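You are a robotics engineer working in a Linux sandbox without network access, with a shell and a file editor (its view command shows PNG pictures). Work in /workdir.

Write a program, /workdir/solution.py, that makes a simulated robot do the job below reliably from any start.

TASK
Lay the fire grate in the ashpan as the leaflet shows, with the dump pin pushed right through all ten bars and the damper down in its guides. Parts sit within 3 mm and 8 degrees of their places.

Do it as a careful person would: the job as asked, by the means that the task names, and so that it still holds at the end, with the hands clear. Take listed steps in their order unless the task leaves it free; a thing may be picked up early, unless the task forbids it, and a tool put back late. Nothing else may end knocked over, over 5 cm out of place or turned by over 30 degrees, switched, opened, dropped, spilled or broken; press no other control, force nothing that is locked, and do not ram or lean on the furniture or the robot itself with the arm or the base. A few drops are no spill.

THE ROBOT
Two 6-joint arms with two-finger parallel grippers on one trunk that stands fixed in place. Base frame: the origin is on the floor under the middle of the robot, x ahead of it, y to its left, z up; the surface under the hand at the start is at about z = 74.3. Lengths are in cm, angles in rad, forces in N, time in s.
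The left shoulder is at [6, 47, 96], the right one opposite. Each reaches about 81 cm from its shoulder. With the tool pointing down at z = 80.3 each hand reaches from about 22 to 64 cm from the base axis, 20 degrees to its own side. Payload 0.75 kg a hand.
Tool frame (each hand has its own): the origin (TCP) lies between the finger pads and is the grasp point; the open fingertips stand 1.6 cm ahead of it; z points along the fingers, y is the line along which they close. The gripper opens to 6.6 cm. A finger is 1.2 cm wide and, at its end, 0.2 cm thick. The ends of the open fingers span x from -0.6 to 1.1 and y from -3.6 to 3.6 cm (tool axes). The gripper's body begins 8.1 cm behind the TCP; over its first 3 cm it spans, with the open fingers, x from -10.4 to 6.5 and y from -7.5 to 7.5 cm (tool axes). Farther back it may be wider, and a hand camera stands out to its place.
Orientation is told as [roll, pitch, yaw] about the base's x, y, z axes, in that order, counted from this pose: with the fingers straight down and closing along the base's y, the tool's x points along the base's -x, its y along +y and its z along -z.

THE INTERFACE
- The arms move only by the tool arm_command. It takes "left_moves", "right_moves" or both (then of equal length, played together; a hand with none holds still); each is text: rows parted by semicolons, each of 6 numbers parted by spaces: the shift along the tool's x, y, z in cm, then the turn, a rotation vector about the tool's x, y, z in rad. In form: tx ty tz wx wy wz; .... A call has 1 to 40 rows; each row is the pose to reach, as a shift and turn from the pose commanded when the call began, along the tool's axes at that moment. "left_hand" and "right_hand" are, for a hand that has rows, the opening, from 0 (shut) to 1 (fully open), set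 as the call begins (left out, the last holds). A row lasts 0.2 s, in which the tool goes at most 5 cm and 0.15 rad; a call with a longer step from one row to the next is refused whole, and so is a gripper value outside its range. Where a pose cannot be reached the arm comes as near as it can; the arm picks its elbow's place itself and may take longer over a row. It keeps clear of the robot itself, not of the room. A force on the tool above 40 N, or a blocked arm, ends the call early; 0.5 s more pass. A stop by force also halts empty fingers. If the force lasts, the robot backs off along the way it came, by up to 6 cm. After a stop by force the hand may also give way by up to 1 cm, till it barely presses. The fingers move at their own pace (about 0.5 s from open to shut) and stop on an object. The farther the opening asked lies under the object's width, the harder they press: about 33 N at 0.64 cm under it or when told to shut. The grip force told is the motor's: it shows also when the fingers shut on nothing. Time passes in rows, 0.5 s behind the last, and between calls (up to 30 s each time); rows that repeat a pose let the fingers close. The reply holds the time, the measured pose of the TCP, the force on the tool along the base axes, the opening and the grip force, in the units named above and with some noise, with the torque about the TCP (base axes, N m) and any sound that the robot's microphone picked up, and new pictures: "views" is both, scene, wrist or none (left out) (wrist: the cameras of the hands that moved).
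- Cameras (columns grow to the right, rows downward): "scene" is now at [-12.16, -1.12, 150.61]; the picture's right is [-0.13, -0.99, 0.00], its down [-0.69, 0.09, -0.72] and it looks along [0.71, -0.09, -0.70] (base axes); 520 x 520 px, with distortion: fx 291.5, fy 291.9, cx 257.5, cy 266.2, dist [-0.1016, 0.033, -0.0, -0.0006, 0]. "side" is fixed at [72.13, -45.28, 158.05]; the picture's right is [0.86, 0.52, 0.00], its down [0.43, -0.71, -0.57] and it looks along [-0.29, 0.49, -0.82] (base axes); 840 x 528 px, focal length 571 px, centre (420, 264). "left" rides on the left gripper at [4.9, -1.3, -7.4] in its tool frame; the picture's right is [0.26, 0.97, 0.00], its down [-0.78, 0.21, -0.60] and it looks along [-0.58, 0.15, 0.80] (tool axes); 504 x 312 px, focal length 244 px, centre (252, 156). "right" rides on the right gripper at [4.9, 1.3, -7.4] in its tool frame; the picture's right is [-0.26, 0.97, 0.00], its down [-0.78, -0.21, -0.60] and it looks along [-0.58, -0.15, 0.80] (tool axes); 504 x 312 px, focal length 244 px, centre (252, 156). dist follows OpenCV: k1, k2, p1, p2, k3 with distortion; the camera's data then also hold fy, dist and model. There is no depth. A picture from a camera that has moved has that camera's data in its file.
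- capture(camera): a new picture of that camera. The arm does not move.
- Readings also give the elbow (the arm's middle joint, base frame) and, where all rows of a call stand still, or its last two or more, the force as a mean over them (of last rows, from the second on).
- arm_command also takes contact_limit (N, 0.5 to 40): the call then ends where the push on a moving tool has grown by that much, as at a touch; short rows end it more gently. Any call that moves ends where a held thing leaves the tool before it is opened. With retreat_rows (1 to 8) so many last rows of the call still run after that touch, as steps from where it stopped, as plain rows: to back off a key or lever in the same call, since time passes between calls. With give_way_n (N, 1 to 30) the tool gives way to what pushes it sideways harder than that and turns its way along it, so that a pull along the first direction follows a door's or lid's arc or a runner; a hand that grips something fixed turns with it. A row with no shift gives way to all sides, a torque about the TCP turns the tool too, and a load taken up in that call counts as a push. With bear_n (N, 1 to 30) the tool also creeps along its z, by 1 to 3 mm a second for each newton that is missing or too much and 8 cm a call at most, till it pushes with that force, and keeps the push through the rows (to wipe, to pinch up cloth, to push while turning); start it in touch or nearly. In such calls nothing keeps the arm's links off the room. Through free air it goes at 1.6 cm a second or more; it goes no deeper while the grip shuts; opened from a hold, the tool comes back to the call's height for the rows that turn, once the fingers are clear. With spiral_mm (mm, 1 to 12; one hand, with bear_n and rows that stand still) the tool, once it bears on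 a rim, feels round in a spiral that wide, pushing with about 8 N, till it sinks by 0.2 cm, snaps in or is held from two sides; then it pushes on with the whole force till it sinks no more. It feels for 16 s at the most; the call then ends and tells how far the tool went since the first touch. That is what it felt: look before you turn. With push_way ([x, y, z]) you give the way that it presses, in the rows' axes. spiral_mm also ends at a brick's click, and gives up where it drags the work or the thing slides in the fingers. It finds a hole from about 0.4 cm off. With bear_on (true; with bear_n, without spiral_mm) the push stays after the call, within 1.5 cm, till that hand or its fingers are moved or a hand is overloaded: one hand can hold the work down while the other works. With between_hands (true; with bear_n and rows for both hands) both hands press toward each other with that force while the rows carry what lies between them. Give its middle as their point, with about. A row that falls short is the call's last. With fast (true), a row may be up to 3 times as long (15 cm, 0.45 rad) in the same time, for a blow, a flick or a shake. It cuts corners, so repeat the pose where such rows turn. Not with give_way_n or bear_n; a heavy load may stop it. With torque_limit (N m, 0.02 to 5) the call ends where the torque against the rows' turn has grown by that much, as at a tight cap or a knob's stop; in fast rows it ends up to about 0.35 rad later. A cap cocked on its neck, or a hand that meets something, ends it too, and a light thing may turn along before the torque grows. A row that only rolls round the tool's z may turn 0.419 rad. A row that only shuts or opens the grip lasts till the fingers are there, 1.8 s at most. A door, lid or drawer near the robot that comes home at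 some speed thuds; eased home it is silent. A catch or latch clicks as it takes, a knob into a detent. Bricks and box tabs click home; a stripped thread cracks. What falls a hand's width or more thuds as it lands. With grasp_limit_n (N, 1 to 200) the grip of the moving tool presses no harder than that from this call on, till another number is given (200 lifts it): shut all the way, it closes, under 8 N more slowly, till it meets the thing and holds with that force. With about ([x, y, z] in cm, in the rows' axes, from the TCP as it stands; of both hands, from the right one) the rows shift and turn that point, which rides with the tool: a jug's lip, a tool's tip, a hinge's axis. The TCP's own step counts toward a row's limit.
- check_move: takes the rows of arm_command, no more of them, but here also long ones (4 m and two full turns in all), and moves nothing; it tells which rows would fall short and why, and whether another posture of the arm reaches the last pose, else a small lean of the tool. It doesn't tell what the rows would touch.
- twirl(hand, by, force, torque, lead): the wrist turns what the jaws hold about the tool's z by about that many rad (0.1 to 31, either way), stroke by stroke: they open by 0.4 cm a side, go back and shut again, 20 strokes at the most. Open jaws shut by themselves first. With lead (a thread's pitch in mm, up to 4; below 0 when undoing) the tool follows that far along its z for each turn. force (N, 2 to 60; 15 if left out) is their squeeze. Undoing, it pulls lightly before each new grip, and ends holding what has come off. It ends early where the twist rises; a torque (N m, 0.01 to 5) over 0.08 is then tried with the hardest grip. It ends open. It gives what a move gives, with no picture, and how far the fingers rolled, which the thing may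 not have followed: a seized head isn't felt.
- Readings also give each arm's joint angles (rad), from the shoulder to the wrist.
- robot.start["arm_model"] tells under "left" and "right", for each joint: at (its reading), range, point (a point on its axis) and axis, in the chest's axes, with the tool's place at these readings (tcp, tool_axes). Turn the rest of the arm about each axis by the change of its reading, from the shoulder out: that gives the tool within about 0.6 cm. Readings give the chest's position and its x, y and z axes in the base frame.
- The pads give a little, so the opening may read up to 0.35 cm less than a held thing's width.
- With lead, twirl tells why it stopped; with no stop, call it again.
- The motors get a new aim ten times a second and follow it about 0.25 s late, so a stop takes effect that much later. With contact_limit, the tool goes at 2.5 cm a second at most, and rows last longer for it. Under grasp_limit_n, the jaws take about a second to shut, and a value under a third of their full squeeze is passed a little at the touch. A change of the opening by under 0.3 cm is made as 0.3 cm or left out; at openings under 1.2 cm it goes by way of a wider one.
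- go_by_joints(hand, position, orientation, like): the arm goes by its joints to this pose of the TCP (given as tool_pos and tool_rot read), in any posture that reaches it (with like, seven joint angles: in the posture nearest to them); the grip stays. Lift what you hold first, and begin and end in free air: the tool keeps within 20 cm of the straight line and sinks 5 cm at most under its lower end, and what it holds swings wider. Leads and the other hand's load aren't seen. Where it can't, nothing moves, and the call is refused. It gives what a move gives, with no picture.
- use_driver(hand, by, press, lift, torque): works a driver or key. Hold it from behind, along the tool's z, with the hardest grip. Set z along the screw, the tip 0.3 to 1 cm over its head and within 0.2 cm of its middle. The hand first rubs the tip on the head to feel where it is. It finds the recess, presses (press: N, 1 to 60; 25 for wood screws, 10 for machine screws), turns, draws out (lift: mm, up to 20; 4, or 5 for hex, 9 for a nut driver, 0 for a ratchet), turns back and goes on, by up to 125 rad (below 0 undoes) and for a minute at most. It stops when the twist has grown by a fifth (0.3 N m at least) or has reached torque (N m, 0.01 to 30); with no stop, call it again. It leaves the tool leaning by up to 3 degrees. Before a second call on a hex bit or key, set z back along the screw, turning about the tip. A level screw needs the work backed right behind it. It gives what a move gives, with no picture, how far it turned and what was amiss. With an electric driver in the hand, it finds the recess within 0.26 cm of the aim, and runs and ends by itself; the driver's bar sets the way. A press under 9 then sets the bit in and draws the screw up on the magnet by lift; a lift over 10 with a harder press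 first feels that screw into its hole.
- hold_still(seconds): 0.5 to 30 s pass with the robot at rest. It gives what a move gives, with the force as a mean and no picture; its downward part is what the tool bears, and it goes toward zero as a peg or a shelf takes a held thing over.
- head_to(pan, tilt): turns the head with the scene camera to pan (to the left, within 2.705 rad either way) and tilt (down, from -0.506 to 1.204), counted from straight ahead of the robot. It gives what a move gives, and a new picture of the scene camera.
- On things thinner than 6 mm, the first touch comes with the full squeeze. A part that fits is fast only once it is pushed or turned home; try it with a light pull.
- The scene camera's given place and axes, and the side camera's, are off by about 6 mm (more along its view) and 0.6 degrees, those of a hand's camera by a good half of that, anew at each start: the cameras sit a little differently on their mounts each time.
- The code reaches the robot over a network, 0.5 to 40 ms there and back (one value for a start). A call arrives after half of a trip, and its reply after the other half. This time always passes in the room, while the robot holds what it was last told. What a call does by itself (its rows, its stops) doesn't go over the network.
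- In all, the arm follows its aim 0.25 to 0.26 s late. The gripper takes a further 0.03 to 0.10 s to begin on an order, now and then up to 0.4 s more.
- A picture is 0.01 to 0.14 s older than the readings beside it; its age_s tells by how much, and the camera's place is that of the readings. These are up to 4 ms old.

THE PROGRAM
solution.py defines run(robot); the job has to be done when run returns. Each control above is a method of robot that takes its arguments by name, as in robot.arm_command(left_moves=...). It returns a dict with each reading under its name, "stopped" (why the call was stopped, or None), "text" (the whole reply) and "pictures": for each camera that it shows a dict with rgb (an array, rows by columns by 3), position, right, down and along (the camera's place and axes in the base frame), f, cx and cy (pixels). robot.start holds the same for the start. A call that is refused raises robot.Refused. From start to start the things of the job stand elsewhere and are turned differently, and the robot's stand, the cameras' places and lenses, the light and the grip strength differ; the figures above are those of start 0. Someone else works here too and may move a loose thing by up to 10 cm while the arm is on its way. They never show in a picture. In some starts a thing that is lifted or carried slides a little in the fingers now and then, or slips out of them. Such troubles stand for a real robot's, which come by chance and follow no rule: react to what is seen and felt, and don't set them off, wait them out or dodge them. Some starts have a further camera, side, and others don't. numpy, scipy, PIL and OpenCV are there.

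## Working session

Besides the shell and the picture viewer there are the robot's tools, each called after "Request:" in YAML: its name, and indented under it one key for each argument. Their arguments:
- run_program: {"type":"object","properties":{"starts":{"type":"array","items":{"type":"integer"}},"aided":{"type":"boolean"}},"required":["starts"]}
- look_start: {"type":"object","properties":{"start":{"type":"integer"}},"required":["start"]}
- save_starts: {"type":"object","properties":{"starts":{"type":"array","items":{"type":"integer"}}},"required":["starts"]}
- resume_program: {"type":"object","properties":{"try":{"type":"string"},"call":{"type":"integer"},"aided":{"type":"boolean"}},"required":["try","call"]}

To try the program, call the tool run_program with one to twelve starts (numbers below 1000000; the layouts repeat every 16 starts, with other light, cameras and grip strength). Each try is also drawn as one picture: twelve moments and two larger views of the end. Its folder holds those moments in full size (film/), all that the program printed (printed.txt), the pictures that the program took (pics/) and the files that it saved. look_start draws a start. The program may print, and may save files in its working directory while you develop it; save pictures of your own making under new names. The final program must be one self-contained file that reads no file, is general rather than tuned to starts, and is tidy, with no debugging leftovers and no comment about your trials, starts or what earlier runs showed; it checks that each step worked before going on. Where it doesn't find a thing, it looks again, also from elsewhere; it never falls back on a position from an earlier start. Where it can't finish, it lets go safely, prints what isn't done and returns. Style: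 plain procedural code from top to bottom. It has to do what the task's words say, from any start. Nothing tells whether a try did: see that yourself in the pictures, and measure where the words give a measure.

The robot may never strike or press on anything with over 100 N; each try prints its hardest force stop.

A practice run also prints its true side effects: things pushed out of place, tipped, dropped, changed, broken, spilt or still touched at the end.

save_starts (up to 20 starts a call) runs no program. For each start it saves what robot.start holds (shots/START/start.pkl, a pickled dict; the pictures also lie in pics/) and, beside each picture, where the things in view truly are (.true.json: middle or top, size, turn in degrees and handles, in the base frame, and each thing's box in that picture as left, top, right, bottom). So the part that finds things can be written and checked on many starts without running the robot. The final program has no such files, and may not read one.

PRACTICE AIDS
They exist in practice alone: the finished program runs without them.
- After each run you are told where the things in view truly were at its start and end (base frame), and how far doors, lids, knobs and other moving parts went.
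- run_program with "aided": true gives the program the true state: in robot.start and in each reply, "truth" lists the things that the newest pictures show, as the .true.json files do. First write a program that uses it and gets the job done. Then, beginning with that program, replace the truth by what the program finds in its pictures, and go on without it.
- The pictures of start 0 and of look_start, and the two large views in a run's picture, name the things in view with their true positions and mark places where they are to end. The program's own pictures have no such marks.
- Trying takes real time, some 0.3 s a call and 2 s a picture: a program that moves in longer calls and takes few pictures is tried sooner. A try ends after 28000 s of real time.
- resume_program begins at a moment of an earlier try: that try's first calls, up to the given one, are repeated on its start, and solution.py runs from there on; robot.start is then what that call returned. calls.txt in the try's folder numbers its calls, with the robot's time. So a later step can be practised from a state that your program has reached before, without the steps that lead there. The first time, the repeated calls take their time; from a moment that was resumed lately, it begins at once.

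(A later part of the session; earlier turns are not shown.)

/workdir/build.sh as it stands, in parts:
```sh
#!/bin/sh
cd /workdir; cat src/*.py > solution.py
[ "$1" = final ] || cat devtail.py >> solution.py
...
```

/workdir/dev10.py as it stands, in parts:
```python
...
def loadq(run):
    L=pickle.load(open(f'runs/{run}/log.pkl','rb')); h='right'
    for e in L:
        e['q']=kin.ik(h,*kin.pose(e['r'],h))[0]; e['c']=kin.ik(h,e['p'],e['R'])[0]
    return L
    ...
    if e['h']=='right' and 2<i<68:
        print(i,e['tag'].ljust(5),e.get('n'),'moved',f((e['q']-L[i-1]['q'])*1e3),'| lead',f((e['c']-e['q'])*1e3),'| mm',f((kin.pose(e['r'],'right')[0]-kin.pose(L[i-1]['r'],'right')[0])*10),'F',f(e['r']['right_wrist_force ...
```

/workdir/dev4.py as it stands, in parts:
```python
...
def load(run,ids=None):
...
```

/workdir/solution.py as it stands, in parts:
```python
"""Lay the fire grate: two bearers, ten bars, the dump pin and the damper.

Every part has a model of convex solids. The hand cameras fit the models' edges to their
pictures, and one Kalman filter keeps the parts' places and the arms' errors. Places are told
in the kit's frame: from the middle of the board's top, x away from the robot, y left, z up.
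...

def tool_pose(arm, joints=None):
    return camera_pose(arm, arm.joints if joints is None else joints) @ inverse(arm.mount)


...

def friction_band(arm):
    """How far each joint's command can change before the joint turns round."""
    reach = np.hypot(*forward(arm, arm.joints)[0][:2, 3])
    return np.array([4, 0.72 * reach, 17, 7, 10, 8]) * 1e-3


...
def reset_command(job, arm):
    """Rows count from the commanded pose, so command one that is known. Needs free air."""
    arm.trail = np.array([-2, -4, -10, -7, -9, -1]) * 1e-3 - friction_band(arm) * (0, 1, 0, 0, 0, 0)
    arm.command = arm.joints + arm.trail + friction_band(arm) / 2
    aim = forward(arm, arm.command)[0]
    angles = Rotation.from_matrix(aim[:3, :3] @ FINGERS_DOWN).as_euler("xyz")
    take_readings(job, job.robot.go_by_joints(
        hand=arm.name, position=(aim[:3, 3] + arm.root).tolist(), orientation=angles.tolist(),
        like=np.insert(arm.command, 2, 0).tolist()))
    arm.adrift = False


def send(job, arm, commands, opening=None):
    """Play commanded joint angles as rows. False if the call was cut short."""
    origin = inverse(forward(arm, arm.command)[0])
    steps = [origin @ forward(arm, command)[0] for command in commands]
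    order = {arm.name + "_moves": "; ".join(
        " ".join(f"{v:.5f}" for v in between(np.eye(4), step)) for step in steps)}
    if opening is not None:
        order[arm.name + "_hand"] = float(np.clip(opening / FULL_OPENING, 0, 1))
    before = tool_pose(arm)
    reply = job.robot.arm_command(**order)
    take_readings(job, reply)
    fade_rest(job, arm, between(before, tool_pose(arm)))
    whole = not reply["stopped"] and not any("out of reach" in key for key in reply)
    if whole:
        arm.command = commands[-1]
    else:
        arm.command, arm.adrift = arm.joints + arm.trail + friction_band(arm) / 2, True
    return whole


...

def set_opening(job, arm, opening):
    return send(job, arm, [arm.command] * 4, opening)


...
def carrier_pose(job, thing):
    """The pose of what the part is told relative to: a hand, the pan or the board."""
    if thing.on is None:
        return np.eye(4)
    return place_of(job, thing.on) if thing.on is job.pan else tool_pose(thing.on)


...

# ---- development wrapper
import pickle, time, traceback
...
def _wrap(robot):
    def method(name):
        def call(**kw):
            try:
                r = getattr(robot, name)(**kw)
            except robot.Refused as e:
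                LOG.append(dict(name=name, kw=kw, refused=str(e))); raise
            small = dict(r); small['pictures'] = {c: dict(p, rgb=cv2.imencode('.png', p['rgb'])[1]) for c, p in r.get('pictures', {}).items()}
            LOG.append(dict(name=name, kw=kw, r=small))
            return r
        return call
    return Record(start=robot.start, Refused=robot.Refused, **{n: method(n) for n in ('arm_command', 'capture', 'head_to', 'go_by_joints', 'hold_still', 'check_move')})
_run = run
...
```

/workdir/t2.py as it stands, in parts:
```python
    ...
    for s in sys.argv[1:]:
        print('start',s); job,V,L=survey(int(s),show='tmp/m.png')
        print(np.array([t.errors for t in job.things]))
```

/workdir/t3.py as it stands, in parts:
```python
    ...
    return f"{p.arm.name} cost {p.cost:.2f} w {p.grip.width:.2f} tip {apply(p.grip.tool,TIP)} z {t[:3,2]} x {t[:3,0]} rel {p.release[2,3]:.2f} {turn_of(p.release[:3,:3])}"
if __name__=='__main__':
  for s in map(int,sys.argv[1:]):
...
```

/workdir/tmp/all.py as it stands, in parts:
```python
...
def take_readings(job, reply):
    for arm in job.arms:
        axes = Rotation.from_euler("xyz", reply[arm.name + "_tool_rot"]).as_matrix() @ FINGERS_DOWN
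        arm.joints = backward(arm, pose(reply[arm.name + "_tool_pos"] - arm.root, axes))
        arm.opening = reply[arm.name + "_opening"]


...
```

```bash
cd /workdir && cat > rp.py <<'EOF'
# dev: replay a try offline with the try's own program.   python rp.py RUN [first last] -> trace ; pictures via show()
import pickle,sys,os,time,numpy as np,cv2,inspect
np.set_printoptions(precision=3,suppress=True,linewidth=220)
class Refused(Exception): pass
class Done(BaseException): pass
def overlay(view,scale=2,text=''):
    im=cv2.resize(view.rgb[...,::-1],None,fx=scale,fy=scale,interpolation=cv2.INTER_CUBIC)
    if hasattr(view,'marks') and scale!=1.999:
        for p,m in zip(view.marks.pixels,view.met):
            cv2.circle(im,tuple(int(round(v)) for v in ((p+0.5)*scale-0.5)*4),4,(0,255,0) if m else (0,0,255),-1,cv2.LINE_AA,2)
    im=np.ascontiguousarray(im[::-1,::-1]); cv2.putText(im,text,(5,16),0,0.5,(0,255,255),1)
    return im
def sheet(ims,path='tmp/m.png',cols=2):
    ims=list(ims)
    while len(ims)%cols: ims.append(ims[0]*0)
    cv2.imwrite(path,np.vstack([np.hstack(ims[i:i+cols]) for i in range(0,len(ims),cols)]))
def replay(run,first=0,last=10**9,current=False,hook=None,quiet=False):
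    D=pickle.load(open(f'runs/{run}/log.pkl','rb')); L=D['log']
    if current:
        import glob; src=''.join(open(f).read() for f in sorted(glob.glob('src/*.py')))
    else: src=open(f'runs/{run}/solution.py').read().split('# ---- development wrapper')[0]
    open('tmp/replayed.py','w').write(src)
    G={}; exec(compile(src,'tmp/replayed.py','exec'),G); S=G['Record'](n=0,job=None,views={},L=L,G=G,truth={},start=D['start'])
    def stack():
        f=inspect.currentframe(); out=[]
        while f:
            if f.f_code.co_filename=='tmp/replayed.py' and f.f_code.co_name not in('run','send','snap','look','follow','<listcomp>','<genexpr>'): out.append(f.f_code.co_name)
            f=f.f_back
        return '/'.join(out[::-1][-3:])
    def method(name):
        def call(**kw):
            if S.n>=len(L) or S.n>last: raise Done()
            e=L[S.n]; S.n+=1
            if e['name']!=name: print('DIVERGED',S.n-1,e['name'],name); raise Done()
            if 'refused' in e: print(S.n-1,'refused',e['refused']); raise Refused(e['refused'])
            r=dict(e['r']); r['pictures']={c:dict(p,rgb=cv2.imdecode(p['rgb'],1)) for c,p in r['pictures'].items()}
            if r.get('truth'): S.truth=r['truth']
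            return r
        return call
    def on(): return not quiet and S.n-1>=first
    nj=G['new_job']
    def new_job(robot): S.job=nj(robot); return S.job
    G['new_job']=new_job
    fo=G['follow']
    def follow(job,arm,path,*a,**k):
        ok=fo(job,arm,path,*a,**k)
        if on():
            t=G['tool_pose'](arm); r=L[S.n-1]['r']
            print(S.n-1,arm.name[0],stack(),len(path),'tip',G['apply'](t,G['TIP']).round(2),'miss',G['miss'](arm,G['tool_pose'](arm,path[-1]))[:3].round(2),((path[-1]-arm.joints)*1e3).round().astype(int),'o',arm.opening,'' if ok else ('STOP',r['stopped'],[v for k,v in r.items() if 'reach' in k]),r.get('sound',''))
        return ok
    G['follow']=follow
    so=G['set_opening']
    def set_opening(job,arm,o,*a,**k):
        ok=so(job,arm,o,*a,**k); r=L[S.n-1]['r']
        if on(): print(S.n-1,arm.name[0],stack(),'open',round(o,2),'->',arm.opening,'force',r[arm.name+'_finger_force'],r['stopped'] or '',r.get('sound',''))
        return ok
    G['set_opening']=set_opening
    sn=G['snap']
    def snap(job,arm,*a):
        v=sn(job,arm,*a); v.n=S.n-1; return v
    G['snap']=snap
    ab=G['absorb']
    def absorb(job,view,*a,**k):
        b=G['tool_pose'](view.arm); P=[G['place_of'](job,t) for t in job.things]; H={t.name:G['in_hand'](t) for t in job.things if t.on in job.arms}
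        res=ab(job,view,*a,**k)
        if S.n-1>=first:
            S.views[view.n]=G['Record'](**{k:v for k,v in vars(view).items() if k!='slopes'})
        if on():
            s=' '.join('%s%s:%d/%d'%('!' if G['missed'](t) else '',t.name.split()[1],t.share*100,t.shown) for t in job.things if t.shown>=20)
            print(S.n-1,view.arm.name[0],stack(),'LOOK',view.n,'' if view.taken else 'NOT TAKEN',G['miss'](view.arm,b)[:3].round(2)*-1,s)
            for t in job.things:
                p=G['place_of'](job,t)
                if t.name in H: print('      held',t.name,'at',G['between'](np.eye(4),p),'change',G['between'](H[t.name],G['in_hand'](t)),tru(t,p))
                elif not t.lost and np.linalg.norm(G['between'](P[job.things.index(t)],p)*(1,1,1,6,6,6))>0.08 and t.shown>=20: print('      moved',t.name,'to',G['between'](np.eye(4),p),tru(t,p))
        if hook: hook(S,view)
        return res
    def tru(t,p):
        from_name={'bar':'fire bar','bearer':'notched bearer','pin':'dump pin','damper':'damper','pan':'ashpan'}[t.kind]
        B=[x for x in D['start'].get('truth',[]) if x['name']=='grate kit board']
        if not B or not S.truth: return ''
        K=np.r_[B[0]['centre'][:2],75.5]; c=G['apply'](p,t.shape.middle if t.kind=='pan' else np.zeros(3))
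        C=[np.array(x['centre'])-K-c for x in S.truth if x['name']==from_name]
        return 'truth-est %s'%min(C,key=np.linalg.norm).round(2) if C else ''
    G['absorb']=absorb
    robot=G['Record'](start=D['start'],Refused=Refused,**{n:method(n) for n in('arm_command','capture','head_to','go_by_joints','hold_still','check_move')})
    try: G['run'](robot)
    except Done: pass
    return S
if __name__=='__main__':
    a=sys.argv; S=replay(a[1],int(a[2]) if len(a)>2 else 0,int(a[3]) if len(a)>3 else 10**9)
    pickle.dump({n:S.G['Record'](**{k:v for k,v in vars(v).items() if k in('rgb','marks','met')}) for n,v in S.views.items()},open('tmp/views_rp.pkl','wb'))
EOF
cat > sv.py <<'EOF'
# dev: sv.py scale cols ids... : overlays of the last replay
from rp import *
V=pickle.load(open('tmp/views_rp.pkl','rb')); sheet([overlay(V[int(i)],float(sys.argv[1]),i) for i in sys.argv[3:]],cols=int(sys.argv[2]))
EOF
time python rp.py 008_start13 5 | cut -c1-230
```

```text
5 r look_at/travel/go_to 16 tip [-17.19 -14.48  16.82] miss [ 0.14  0.05 -0.15] [ -6   6  -4   7  -2 -11] o 6.6  
7 r look_at/travel/go_to 17 tip [ -9.31 -18.02  11.89] miss [-0.39 -0.08  0.19] [  3 -12  13   1   0   5] o 6.6  
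9 r look_at/travel/go_to 10 tip [ -2.47 -12.82  13.16] miss [-0.01  0.1   0.22] [ 2 -3 -3  0  2  8] o 6.6  
11 r look_at/travel/go_to 13 tip [ -3.03 -15.74  11.8 ] miss [0.05 0.11 0.09] [ 2  0 -2 -4 -1  0] o 6.6  
13 r look_at/travel/go_to 10 tip [ -8.06 -25.53  11.62] miss [-0.19 -0.06 -0.4 ] [ 2  5  8 -1 -7  5] o 6.6  
14 r survey LOOK 6  [-0.26  0.03  0.09] 0:93/137 1:80/57 3:71/21 4:66/30 5:72/22 6:91/35 13:88/42 14:67/76
14 r survey LOOK 8  [ 0.06 -0.27 -0.08] 0:82/123 3:70/74 4:65/91 5:78/100 6:100/21 11:100/23 13:90/22 14:84/82
14 r survey LOOK 10  [-0.01 -0.06  0.02] 0:88/250 1:86/37 2:77/74 3:92/63 4:82/79 5:58/51 13:97/35
14 r survey LOOK 12  [-0.01  0.    0.01] 0:86/116 1:84/127 3:94/78 4:65/46 5:78/42 6:77/58 7:96/54
14 r survey LOOK 14  [-0.01  0.01  0.01] 0:87/128 1:83/84 3:63/49 4:100/51 5:80/70 6:64/48 7:70/68 14:82/47
14 r survey LOOK 6  [0.02 0.01 0.02] 0:92/116 1:78/50 3:71/21 4:66/30 5:70/20 6:91/35 13:88/42 14:70/78
14 r survey LOOK 8  [-0.04 -0.03 -0.05] 0:81/110 3:70/74 4:65/86 5:78/100 6:100/21 11:100/23 13:95/22 14:86/82
14 r survey LOOK 10  [-0.03 -0.02  0.02] 0:88/252 1:84/26 2:78/75 3:92/63 4:91/58 5:58/51 13:97/35
14 r survey LOOK 12  [-0.    0.    0.01] 0:85/116 1:82/123 3:98/66 4:63/46 5:78/41 6:77/57 7:97/42
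14 r survey LOOK 14  [-0.01  0.01  0.01] 0:88/128 1:82/81 3:63/49 4:100/38 5:78/70 6:64/45 7:68/63 14:80/47
right 5
15 r park/go_to 14 tip [-19.71 -39.7   25.4 ] miss [ 0.29 -0.03 -0.29] [-7 23 -7  1  1 -5] o 6.6  
16 l look_at/travel/go_to 16 tip [-17.29  14.61  16.81] miss [ 0.05 -0.02 -0.14] [-2  7 -5  3  4  0] o 6.6  
18 l look_at/travel/go_to 17 tip [-9.55 18.3  12.02] miss [-0.07 -0.03  0.07] [ 1 -5  6  1 -5  3] o 6.6  
20 l look_at/travel/go_to 10 tip [-2.4  12.89 13.23] miss [-0.13  0.01  0.14] [ 0 -1 -3  1 10 -4] o 6.6  
22 l look_at/travel/go_to 13 tip [-3.28 15.91 11.84] miss [ 0.16 -0.14  0.08] [ 0  1 -3 -2 -5 -3] o 6.6  
24 l look_at/travel/go_to 10 tip [-8.08 25.68 11.7 ] miss [-0.21  0.08 -0.44] [ 1  8  4  0 -1  1] o 6.6  
25 l survey LOOK 17  [-0.49 -0.4   0.09] 0:92/165 2:83/54 9:73/30 10:85/27 11:90/33 12:100/20 13:80/91 14:77/35
25 l survey LOOK 19  [0.06 0.13 0.01] 0:92/146 2:85/21 6:100/23 8:81/74 9:72/83 10:82/96 11:82/40 13:95/48
25 l survey LOOK 21  [ 0.03  0.06 -0.  ] 0:94/272 1:90/64 2:84/75 8:98/64 9:92/78 10:74/51 14:89/37
25 l survey LOOK 23  [-0.04  0.   -0.01] 0:90/175 2:87/108 8:90/80 9:67/46 10:95/43 11:78/56 12:97/40
25 l survey LOOK 25  [-0.03  0.    0.01] 0:96/130 2:78/70 8:68/47 9:100/49 10:82/68 11:78/66 12:72/61 13:86/46
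25 l survey LOOK 17  [ 0.01 -0.01 -0.02] 0:90/172 2:79/54 8:85/20 9:79/29 10:84/25 11:90/33 12:100/26 13:84/91 14:74/35
25 l survey LOOK 19  [ 0.   -0.01  0.02] 0:92/145 2:85/21 6:100/22 8:82/74 9:71/80 10:82/97 11:82/40 13:95/48
25 l survey LOOK 21  [0.   0.03 0.02] 0:93/276 1:90/62 2:84/75 8:98/63 9:98/58 10:74/51 14:89/37
25 l survey LOOK 23  [-0.02  0.02  0.  ] 0:90/174 2:87/109 8:100/57 9:67/46 10:95/42 11:78/56 12:97/40
25 l survey LOOK 25  [-0.01 -0.   -0.  ] 0:96/126 2:80/70 8:68/47 9:100/49 10:82/68 11:79/67 12:73/68 13:86/46
left 5
26 l park/go_to 14 tip [-19.49  39.85  25.06] miss [ 0.2  -0.02 -0.1 ] [-2 13 -6  0  1  3] o 6.6  
28 r grasp/travel/go_to 36 tip [ 11.03 -15.13   5.48] miss [-0.06 -0.06 -0.07] [-2 -2  6  6 -6  0] o 4.72  
29 r grasp/spot LOOK 29  [0.07 0.02 0.02] 1:65/294 3:87/47 4:53/54 5:47/73
30 r grasp/glide 4 tip [ 11.6  -15.23   3.96] miss [0.21 0.03 0.05] [-2  3 -7  0 -1 -1] o 4.72  
31 r grasp/settle 1 tip [ 11.92 -15.19   4.05] miss [-0.11 -0.02 -0.04] [ 2 -2  7 -6 -3 10] o 4.72  
32 r grasp/spot LOOK 32  [ 0.03  0.   -0.  ] 1:57/299 3:78/37 4:61/39 !5:41/60
33 r grasp/glide 3 tip [ 12.49 -15.17   2.74] miss [ 0.02 -0.04  0.06] [-1  0 -4  3  6 -1] o 4.72  
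34 r grasp LOOK 34  [ 0.02  0.02 -0.02] 1:54/270 3:72/33 4:60/33 5:45/44
35 r grasp open 0 -> 4.08 force 28.7  
36 r lift/glide 7 tip [ 12.69 -15.43   6.34] miss [0.18 0.31 0.69] [  0 -11   1   4 -11  -3] o 4.04  
37 r lift/holding/spot LOOK 37  [-0.01 -0.01 -0.01] !1:42/180 3:75/40 4:56/41 5:55/61
      held bearer 1 at [ 12.689 -13.788   5.483  -0.013   0.002  -0.003] change [0. 0. 0. 0. 0. 0.] truth-est [-0.19 -0.01 -0.68]
37 r lift/holding/spot LOOK 37  [-0.  0. -0.] 1:65/169 3:77/40 4:56/41 5:57/61
      held bearer 1 at [ 12.431 -13.793   4.758  -0.008  -0.014  -0.009] change [-0.585 -0.003  0.499  0.001  0.016  0.008] truth-est [ 0.07 -0.01  0.04]
38 r lower_in/travel/go_to 12 tip [ 4.34 -1.37 10.8 ] miss [-0.07 -0.3  -0.26] [ 0 -1 11 -7  2  3] o 4.04  
39 r lower_in/holding/spot LOOK 39  [-0.01  0.03  0.01] 0:80/331 1:74/183 2:77/208 3:85/21 4:83/31 10:95/20 11:95/24
      held bearer 1 at [ 4.112  0.328  9.284  0.015 -0.026  0.001] change [ 0.057 -0.     0.023  0.001  0.024  0.001] truth-est [-0.01 -0.03  0.02]
40 r lower_in/steer/glide 5 tip [ 4.17 -1.98  8.57] miss [0.1  0.32 0.23] [  1   9 -25   5  10  -4] o 4.04  
41 r lower_in/steer/settle 1 tip [ 4.3  -1.43  9.01] miss [-0.05 -0.25 -0.22] [-2 -6 19 -3 -9  9] o 4.04  
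42 r lower_in/steer/settle 1 tip [ 4.23 -1.66  8.54] miss [ 0.04 -0.    0.26] [-1 -5  2  1 -1  1] o 4.04  
43 r lower_in/steer/settle 1 tip [ 4.26 -1.7   8.9 ] miss [ 0.01  0.04 -0.1 ] [ -1  -2   7   1 -10  -2] o 4.04  
44 r lower_in/steer/settle 1 tip [ 4.26 -1.49  8.57] miss [ 0.01 -0.16  0.24] [ 0  0 -9 -1 17  4] o 4.04  
45 r lower_in/steer/settle 1 tip [ 4.33 -1.71  8.91] miss [-0.07  0.05 -0.11] [ 0 -2  7  3 -7 -4] o 4.04  
46 r lower_in/steer/settle 1 tip [ 4.25 -1.6   8.87] miss [ 0.01 -0.06 -0.06] [ 1  1  0 -5  2  4] o 4.04  
47 r lower_in/holding/spot LOOK 47  [ 0.02 -0.   -0.03] 0:83/385 1:72/180 2:70/169 3:80/30 4:100/24 9:100/23 10:100/28
      held bearer 1 at [ 4.013  0.051  7.293 -0.001  0.002  0.   ] change [-0.003  0.004  0.006 -0.002  0.001  0.   ] truth-est [-0.01  0.05  0.01]
48 r lower_in/steer/glide 7 tip [ 4.31 -1.7   5.91] miss [-0.04  0.04 -0.25] [ -1   6  -7   8   2 -10] o 4.04  
49 r lower_in/steer/settle 1 tip [ 4.31 -1.68  5.66] miss [-0.05  0.01 -0.01] [ 3  1  1 -9  2  9] o 4.04  
50 r lower_in/holding/spot LOOK 50  [ 0.02  0.01 -0.01] 0:79/389 1:69/179 2:78/42 3:79/39
      held bearer 1 at [ 4.045 -0.017  4.115  0.007  0.009  0.004] change [-0.015  0.007 -0.006 -0.    -0.006  0.002] truth-est [-0.05  0.02 -0.02]
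51 r lower_in/let_go open 4.79 -> 4.72 force 0.0  
52 r lower_in/let_go/glide 5 tip [ 2.79 -1.54  8.57] miss [ 0.13 -0.16 -0.26] [-3  7 -5  1  4 -5] o 4.72  
53 r lower_in/spot LOOK 53  [0.01 0.01 0.01] 0:77/432 1:68/262 2:75/83 3:77/45 4:100/24 8:100/20 9:100/38 10:100/32
bearer 1 True
55 r park/go_to 35 tip [-19.46 -39.73  25.55] miss [-0.04 -0.01 -0.46] [ 2 12  7 -2 -3  3] o 4.72  
57 l grasp/travel/go_to 23 tip [10.96 13.42  5.43] miss [ 0.04  0.05 -0.04] [-1  1  0 -1 -1  3] o 4.72  
58 l grasp/spot LOOK 58  [ 0.03 -0.03  0.01] 0:76/21 2:73/367
59 l grasp/glide 4 tip [11.76 13.59  4.04] miss [ 0.03 -0.11 -0.01] [  1   5 -11   3   9  -2] o 4.72  
60 l grasp/spot LOOK 60  [ 0.02  0.03 -0.01] 0:88/25 2:65/369
61 l grasp/glide 3 tip [12.43 13.59  2.76] miss [ 0.06 -0.1   0.06] [-1 -1  1  2 -7  5] o 4.72  
62 l grasp/settle 1 tip [12.56 13.45  2.75] miss [-0.07  0.04  0.06] [ 0 -4  5  1 -1 -6] o 4.68  
63 l grasp LOOK 63  [ 0.01 -0.01 -0.01] 2:62/348
64 l grasp open 0 -> 4.12 force 28.6  
65 l lift/glide 7 tip [12.73 13.32  6.23] miss [0.1  0.05 0.7 ] [ -2 -15   8  -2  -3   4] o 4.04  
66 l lift/holding/spot LOOK 66  [-0.01 -0.01  0.01] 2:75/327
      held bearer 2 at [12.555 13.323  4.834  0.002 -0.043 -0.001] change [ 0.365  0.007  0.439  0.004 -0.045  0.005] truth-est [-0.06 -0.02 -0.03]
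67 l lower_in/travel/go_to 13 tip [-3.73 -0.3  10.58] miss [-0.06  0.26 -0.24] [-2  2  3  4  7 -5] o 4.04  
68 l lower_in/holding/spot LOOK 68  [ 0.01 -0.03 -0.01] 0:89/203 1:86/59 2:77/392 8:96/31 9:100/34 10:100/26 11:95/24
      held bearer 2 at [-3.931 -0.339  9.159 -0.009 -0.002 -0.001] change [-0.006  0.001  0.016  0.     0.007 -0.   ] truth-est [0.03 0.04 0.04]
69 l lower_in/steer/glide 4 tip [-3.83  0.04  8.7 ] miss [ 0.03 -0.07 -0.04] [ 0  0  2 -2 -6  3] o 4.04  
70 l lower_in/steer/settle 1 tip [-3.82 -0.02  8.57] miss [ 0.02 -0.03  0.08] [ 0 -2  1 -2 -2 -2] o 4.04  
71 l lower_in/holding/spot LOOK 71  [ 0.   -0.01  0.01] 0:88/260 1:78/114 2:74/394 9:100/27 10:96/30 11:100/23
      held bearer 2 at [-4.024 -0.011  7.173  0.001 -0.003  0.005] change [-0.005  0.     0.001  0.    -0.003  0.   ] truth-est [0.02 0.01 0.03]
72 l lower_in/steer/glide 7 tip [-3.84  0.02  5.59] miss [ 0.05 -0.06 -0.09] [  1   8 -12  -2   9   3] o 4.04  
73 l lower_in/holding/spot LOOK 73  [ 0.02  0.   -0.  ] 0:89/478 1:88/101 2:68/306 10:96/33 11:100/21
      held bearer 2 at [-4.034  0.02   4.193 -0.002 -0.    -0.002] change [-0.01  -0.012 -0.005 -0.    -0.002 -0.002] truth-est [ 0.03 -0.02  0.01]
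74 l lower_in/let_go open 4.79 -> 4.72 force 0.0  
75 l lower_in/let_go/glide 5 tip [-4.97  0.23  8.46] miss [-0.11 -0.15 -0.21] [ 2  7 -6  3  2  0] o 4.72  
76 l lower_in/spot LOOK 76  [ 0.01 -0.02  0.02] 0:92/406 1:68/130 2:71/301 3:100/25 4:100/35 8:89/28 9:100/54 10:100/47 11:100/32
      moved bearer 2 to [-3.985  0.006  4.07   0.003 -0.005  0.003] truth-est [-0.02 -0.01  0.03]
bearer 2 True
78 l park/go_to 25 tip [-19.36  39.91  25.23] miss [ 0.08 -0.12 -0.27] [ 1 11  1  3 -3  1] o 4.72  
80 r grasp/travel/go_to 21 tip [ -2.08 -12.82   4.1 ] miss [0.03 0.03 0.16] [ 1 -1 -4 -1  6  3] o 2.32  
81 r grasp/spot LOOK 81  [ 0.01  0.   -0.05] 0:74/77 2:68/110 3:79/39 4:80/80 5:64/76 6:98/73 7:100/46
82 r grasp/glide 3 tip [ -1.31 -12.5    3.01] miss [-0.21 -0.31 -0.26] [ 0  3  3  2 10 -3] o 2.32  
83 r grasp/settle 1 tip [ -1.69 -12.97   2.63] miss [0.18 0.17 0.13] [-1  0 -3 -1 -6 -5] o 2.32  
84 r grasp/settle 1 tip [ -1.25 -12.62   3.02] miss [-0.26 -0.19 -0.27] [-1 -1 11  4 -5  3] o 2.32  
85 r grasp/settle 1 tip [ -1.66 -12.87   2.43] miss [0.15 0.07 0.32] [ 0 -5 -3 -5  3  2] o 2.32  
86 r grasp/settle 1 tip [ -1.65 -13.02   2.54] miss [0.14 0.22 0.21] [ 0 -2 -4  0 -3  3] o 2.32  
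87 r grasp/settle 1 tip [ -1.48 -12.92   2.7 ] miss [-0.03  0.11  0.04] [  0   0  -3  10   1 -10] o 2.32  
88 r grasp/settle 1 tip [ -1.48 -12.92   2.74] miss [-0.03  0.11  0.01] [ 0  0  0  5 -3 -4] o 2.32  
89 r grasp/spot LOOK 89  [ 0.01  0.03 -0.02] 0:71/91 2:59/84 3:66/59 4:77/83 5:95/84 6:100/56
90 r grasp/glide 3 tip [ -1.17 -12.75   1.64] miss [ 0.14 -0.07 -0.21] [-2  9 -9 -2  6 11] o 2.32  
91 r grasp/settle 1 tip [ -1.03 -12.78   1.44] miss [-0.01 -0.04 -0.01] [-1 -1  2  2 -2 -5] o 2.32  
92 r grasp LOOK 92  [-0.02  0.01  0.  ] 0:74/55 2:68/38 3:50/95 4:64/87 5:94/73 6:100/36
93 r grasp open 0 -> 0.84 force 29.5  
94 r lift/glide 7 tip [ -1.13 -12.78   4.91] miss [0.15 0.03 0.53] [  2 -12   6 -14  -5  12] o 0.84  
95 r lift/holding/spot LOOK 95  [ 0.03 -0.02 -0.01] 0:79/72 !1:33/56 2:71/63 !3:21/84 4:87/55 5:61/73 6:100/73 7:100/54
      held bar 3 at [ -0.098 -12.8     4.609  -0.      0.015   0.002] change [0. 0. 0. 0. 0. 0.] truth-est [-0.    0.    0.09]
95 r lift/holding/spot LOOK 95  [ 0. -0.  0.] 0:79/72 !1:33/56 2:70/62 !3:22/85 4:87/55 5:61/73 6:100/73 7:100/54
      held bar 3 at [ -0.097 -12.801   4.61    0.      0.015   0.003] change [0. 0. 0. 0. 0. 0.] truth-est [-0.    0.    0.09]
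bar 3 False
real	0m16.821s
user	0m28.825s
sys	0m0.172s
```

```bash
cd /workdir && python sv.py 1.6 2 34 37 63 66 92 95 && python - <<'EOF'
from rp import *
rec=[]
S=replay('008_start13',10**9,quiet=True)
G=S.G; job=S.job
for n,name in((34,'right'),(35,'right'),(36,'right'),(63,'left'),(64,'left'),(65,'left'),(92,'right'),(93,'right')):
    r=S.L[n]['r']; print(n,r[name+'_tool_pos'],r[name+'_tool_rot'],r[name+'_opening'],r[name+'_wrist_force'],[ (t['centre'],t['tilt']) for t in r.get('truth',[]) if 'bearer' in t['name']])
EOF
```

```text
right 5
left 5
bearer 1 True
bearer 2 True
bar 3 FalseTraceback (most recent call last):
  File "<stdin>", line 6, in <module>
KeyError: 'right_tool_pos'
```

View /workdir/tmp/m.png

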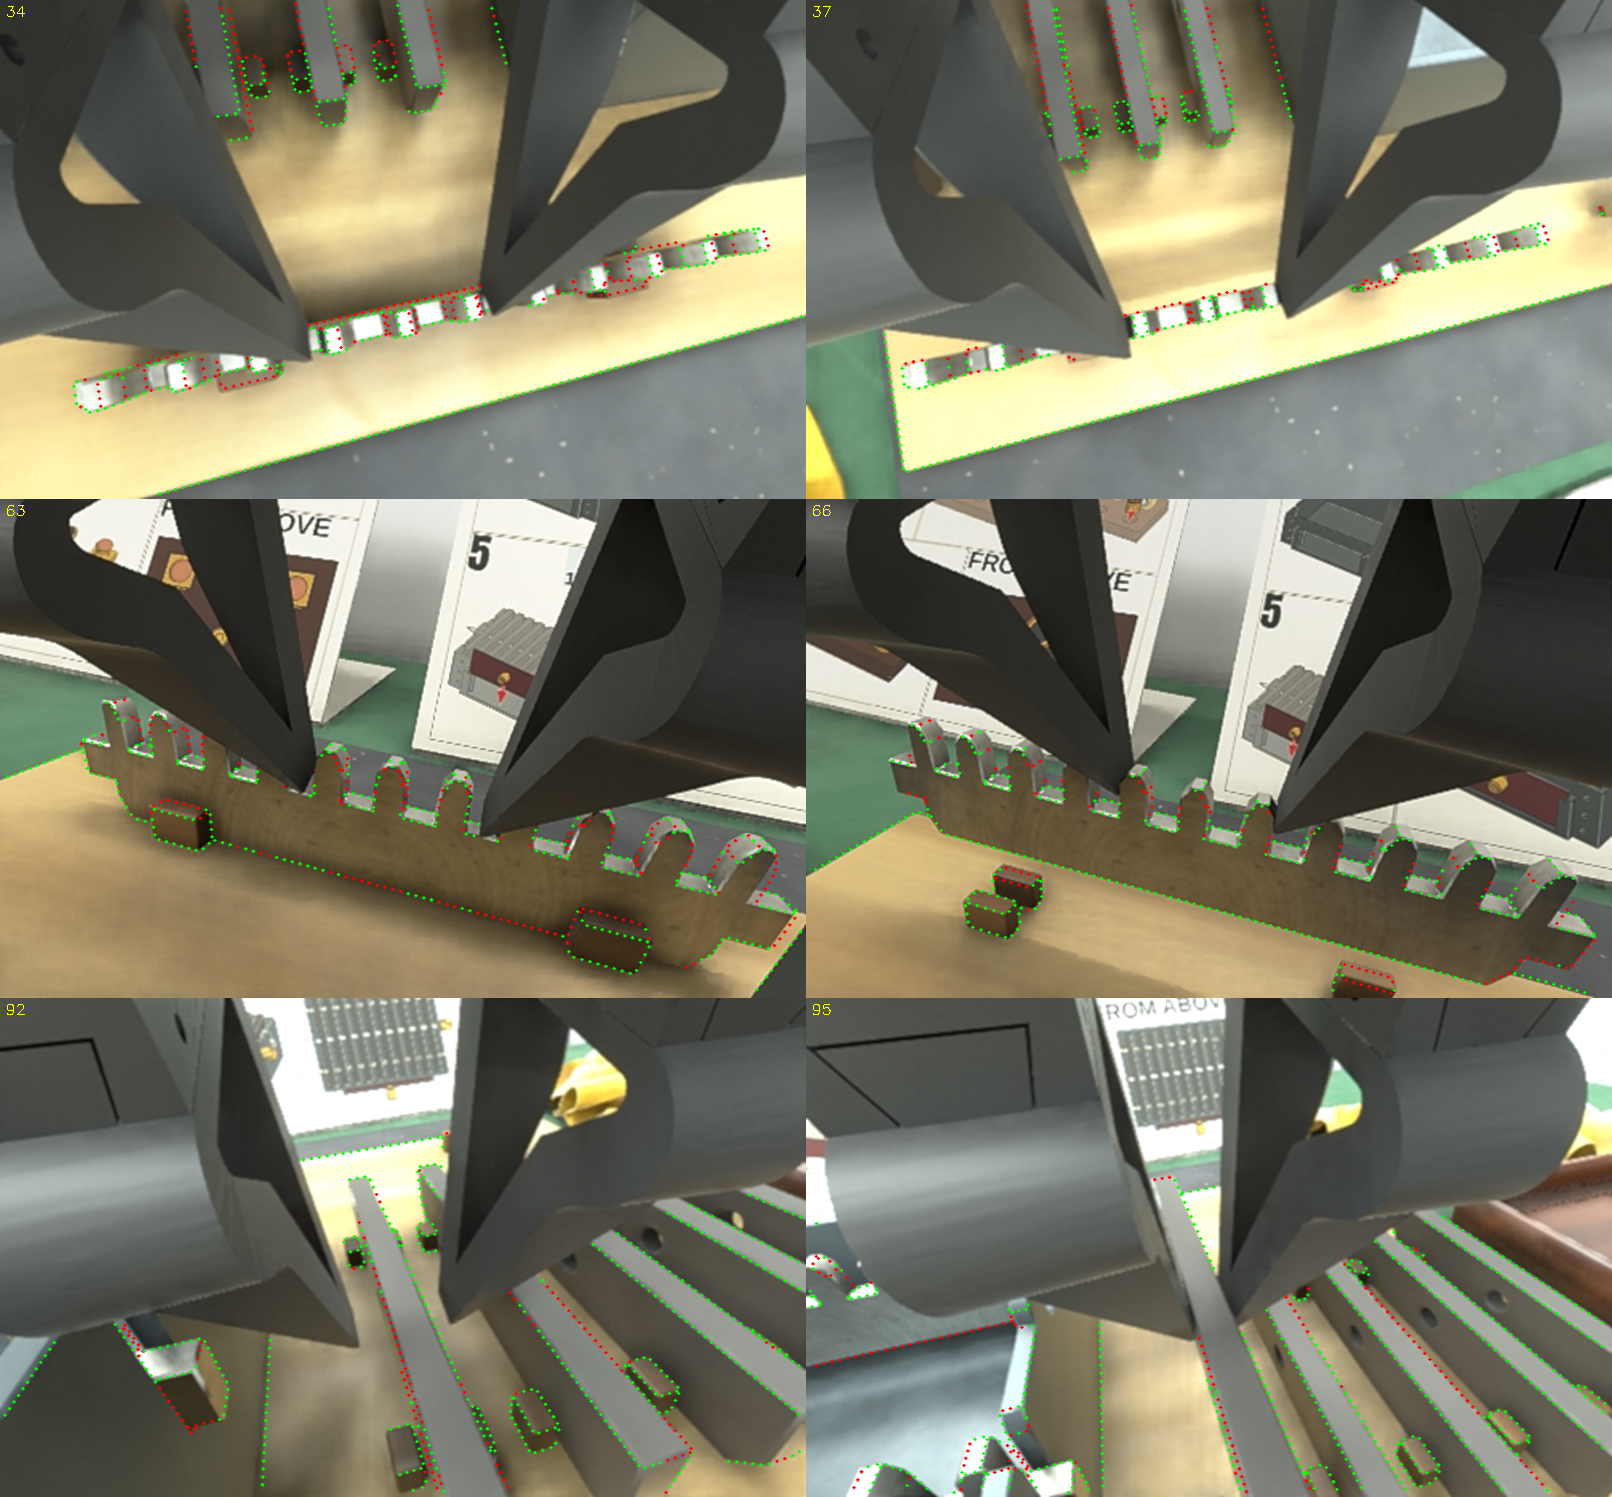

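```bash
cd /workdir && python - <<'EOF'
from rp import *
D=pickle.load(open('runs/008_start13/log.pkl','rb')); L=D['log']
for n,name in((33,'right'),(35,'right'),(36,'right'),(62,'left'),(64,'left'),(65,'left'),(91,'right'),(93,'right'),(94,'right')):
    r=L[n]['r']; print(n,r[name+'_tool_pos'],r[name+'_tool_rot'],r[name+'_opening'],r[name+'_wrist_force'],[ (t['centre'],t['tilt']) for t in r.get('truth',[]) if 'bearer' in t['name']])
print(L[29]['r'].keys())
# command vs reading
src=open('runs/008_start13/solution.py').read().split('# ---- development wrapper')[0]
import rp
rows=[]
def hook(S,view):
    if not hasattr(S,'p'):
        S.p=1; G=S.G; se=G['send']
        def send(job,arm,commands,opening=None):
            c0,j0=arm.command.copy(),arm.joints.copy(); ok=se(job,arm,commands,opening)
            rows.append((S.n-1,arm.name,c0,j0,arm.command.copy(),arm.joints.copy(),G['friction_band'](arm))); return ok
        G['send']=send
S=replay('008_start13',10**9,quiet=True,hook=hook)
for n,h,c0,j0,c1,j1,b in rows:
    if n>27: print(n,h[0],' | '.join('%5.0f %5.0f %4.0f'%(a,b_,c) for a,b_,c in zip((c1-c0)*1e3,(j1-j0)*1e3,(c1-j1)*1e3)))
EOF
```

```text
33 [57.4, -14.89, 79.42] [0.007, 0.531, -3.131] 4.72 [-16.1, -11.4, 5.6] [([58.5, 13.5, 77.4], 0), ([58.5, -13.5, 77.4], 0)]
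35 [57.76, -14.85, 79.71] [0.005, 0.541, -3.135] 4.08 [0.2, 1.6, 5.5] [([58.5, 13.5, 77.4], 0), ([58.5, -13.4, 77.4], 1)]
36 [57.61, -15.17, 83.04] [0.023, 0.529, -3.133] 4.04 [-3.0, -1.7, -12.2] [([58.5, 13.5, 77.4], 0), ([58.5, -13.8, 80.3], 2)]
62 [58.36, 13.94, 79.56] [-0.005, -0.504, 0.077] 4.68 [-16.1, 12.9, 5.0] [([58.5, 13.5, 77.4], 0), ([50.0, 0.0, 79.6], 0)]
64 [58.62, 13.88, 79.73] [-0.01, -0.508, 0.079] 4.12 [-9.4, 7.9, 5.1] [([58.5, 13.4, 77.4], 0), ([50.0, 0.0, 79.6], 0)]
65 [58.51, 13.81, 83.03] [-0.002, -0.498, 0.072] 4.04 [-0.7, 0.8, -12.6] [([58.5, 13.3, 80.3], 1), ([50.0, 0.0, 79.6], 0)]
91 [44.81, -12.63, 78.56] [-0.01, -0.367, 0.007] 2.32 [-10.9, -12.1, 4.9] [([42.0, 0.0, 79.6], 0), ([50.0, 0.0, 79.6], 0)]
93 [44.87, -12.6, 78.55] [-0.01, -0.367, 0.007] 0.84 [-8.6, -7.9, 4.6] [([42.0, 0.0, 79.6], 0), ([50.0, 0.0, 79.6], 0)]
94 [44.76, -12.66, 82.02] [-0.016, -0.352, 0.007] 0.84 [-1.6, -1.5, -11.6] [([42.0, 0.0, 79.6], 0), ([50.0, 0.0, 79.6], 0)]
dict_keys(['stopped', 'text', 'taken', 'truth', 'pictures'])
right 5
left 5
bearer 1 True
bearer 2 True
bar 3 False
28 r   162   164    2 |   540   542   -7 |  -372  -378  -11 |  -234  -240   -3 |  -316  -310   -5 | -1083 -1083   -2
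30 r   -18   -12   -4 |    42    39   -4 |   -27   -21  -18 |    18    11    4 |   -20   -19   -6 |   -11   -10   -4
31 r    -2    -4   -2 |     1     3   -6 |    -1    -8  -11 |   -10     3   -9 |    -8    -5   -8 |     0    -9    5
33 r    -6    -6   -2 |    39    38   -6 |   -31   -27  -16 |     0    -5   -5 |    -6   -13   -2 |     0     2    3
35 r     0    -2   -1 |     0     2   -8 |     0   -12   -4 |     0    -7    2 |     0     2   -4 |     0     4   -2
36 r     0    -0   -0 |  -110   -58  -60 |   -26   -15  -15 |    39    40    2 |    86    85   -3 |   -60   -56   -6
38 r   283   281    2 |   149   106  -18 |  -356  -366   -4 |    12    20   -6 |   330   337  -10 |   153   142    6
40 r   -10    -7   -1 |    29    21   -9 |    19    27  -12 |    13     7   -1 |    -7   -18   -0 |   -12    -1   -5
41 r     5     2    1 |     0     6  -16 |   -24   -25  -10 |     0     5   -6 |    -6     3   -9 |     0    -8    2
42 r    -4    -1   -2 |     9     8  -14 |     0    -1   -9 |     0    -1   -5 |    17     8   -0 |     4     2    4
43 r     0     0   -2 |   -49    -2  -61 |     0    -8   -1 |     0    -0   -5 |     2    12  -11 |     0     3    1
44 r     0    -1   -2 |     0     0  -61 |    10    12   -3 |     6     3   -2 |   -16   -23   -3 |    -9    -7   -0
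45 r     0    -0   -1 |    -3    -1  -63 |   -18    -8  -13 |    -9    -6   -6 |    20    18   -1 |    14    10    3
46 r     0    -1   -1 |     0    -1  -62 |    19     2    4 |    11     8   -3 |   -13    -5   -9 |   -13    -9   -0
48 r     0     1   -1 |    80    29  -12 |    41    47   -2 |   -26   -27   -2 |   -71   -74   -6 |    44    46   -3
49 r    -2    -4    1 |     4     3  -11 |     0    -2   -1 |    13    16   -4 |    -3    -5   -5 |   -15   -17   -1
51 r     0     0    1 |     0    -0  -11 |     0     1   -1 |     0    -0   -4 |     0    -0   -5 |     0     0   -1
52 r    24    23    2 |  -121   -82  -50 |    55    60   -6 |     0    -1   -3 |    36    23    9 |    17    15    0
54 r  -368  -360   -5 |  -760  -777  -33 |   678   675   -2 |   264   256    6 |   232   235    5 |  1348  1347    1
55 r  -271  -273   -3 |  -543  -555  -21 |   503   497    4 |   203   206    3 |   167   170    2 |   994   991    4
56 l   330   323    3 |  1170  1169   -8 |  -887  -886  -11 |  -425  -418   -7 |  -584  -571   -7 |   637   635    5
57 l    38    38    2 |   117   117   -8 |   -82   -82  -11 |   -49   -48   -9 |   -66   -65   -7 |    69    66    7
59 l   -15   -12   -0 |    44    39   -2 |   -35   -24  -22 |     0    -3   -5 |   -12   -20    1 |   -10    -1   -2
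61 l    -6    -5   -1 |    46    48   -4 |   -49   -50  -21 |     6     2   -2 |    13    10    4 |    -9   -13    3
62 l     0    -0   -1 |     0     3   -7 |     0    -5  -15 |     2     1   -1 |   -16    -4   -7 |    12    10    4
64 l     0    -2    2 |     0     3  -10 |     0   -10   -5 |     0     2   -3 |     0     0   -7 |     0    -4    8
65 l     0     1    0 |  -103   -49  -63 |   -33   -25  -13 |    37    36   -3 |    84    77   -0 |   -62   -53   -0
67 l   382   382    1 |   -23   -69  -17 |   -31   -34  -10 |   -40   -37   -5 |   257   260   -4 |   328   325    3
69 l     0    -0    1 |    19    19  -17 |    47    28    9 |   -15   -12   -8 |   -34   -27  -10 |    24    21    6
70 l     0     0    1 |     1     3  -19 |     0    -1   10 |     0    -0   -7 |    -5    -3  -12 |     2     5    4
72 l    -5    -2   -2 |    46    36   -9 |    23    35   -2 |   -16   -14   -9 |   -60   -69   -4 |    31    28    7
74 l     0    -1   -1 |     0     1  -10 |     0    -1   -1 |     0    -8   -2 |     0     1   -4 |     0     7    0
75 l    25    20    3 |  -106   -71  -45 |    29    36   -8 |     5     4   -1 |    51    39    8 |     9     2    7
77 l  -619  -610   -6 | -1013 -1027  -31 |   833   820    5 |   410   407    2 |   307   315    1 |  -855  -842   -5
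78 l  -135  -136   -5 |  -200  -211  -20 |   188   187    5 |    89    86    5 |    57    61   -3 |  -183  -184   -4
79 r   531   527    3 |  1076  1070   -7 |  -562  -553  -11 |  -422  -411   -9 |  -702  -694   -9 |   798   793    7
80 r     2     1    4 |   -39    -1  -45 |    18     5    2 |    -5    -4  -10 |     0    -8   -1 |     4     0   10
82 r   -11    -7   -0 |    74    34   -5 |   -34   -20  -12 |   -10   -12   -8 |   -26   -29    1 |     7    10    8
83 r     0     0   -1 |     3     3   -6 |    19     5    1 |    10     4   -2 |    21    17    5 |   -11     2   -5
84 r     0     0   -1 |   -38     0  -44 |   -18   -12   -5 |   -10    -8   -5 |   -19    -4  -10 |    -3    -6   -2
85 r     0    -1    0 |    40     7  -11 |    20     6   10 |    15    14   -3 |    15     3    3 |     0    -3    1
86 r     0    -0    0 |   -42    -3  -50 |     0     3    7 |   -12    -5  -10 |     0     3   -1 |     0    -1    2
87 r     0     1   -0 |    -3    -3  -50 |     0     2    5 |     0   -11    1 |   -14    -8   -6 |     8    13   -4
88 r     0     0   -0 |    -1    -1  -50 |     0    -0    5 |     5     0    6 |    -2     1   -9 |   -12    -0  -15
90 r    -9    -7   -2 |    70    25   -4 |   -24    -3  -16 |     0     3    3 |   -27   -33   -3 |    -3   -15   -3
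91 r    -3    -2   -3 |     5     6   -5 |     0    -3  -13 |    -6    -4    1 |    -6    -4   -4 |    17    14   -0
93 r     0    -1   -3 |     0     2   -7 |     0    -3  -10 |     0     1    0 |     0     1   -6 |     0    -1    1
94 r     0    -2   -1 |  -113   -65  -55 |   -20   -20  -10 |    46    53   -6 |    96    91    0 |   -61   -63    3
```

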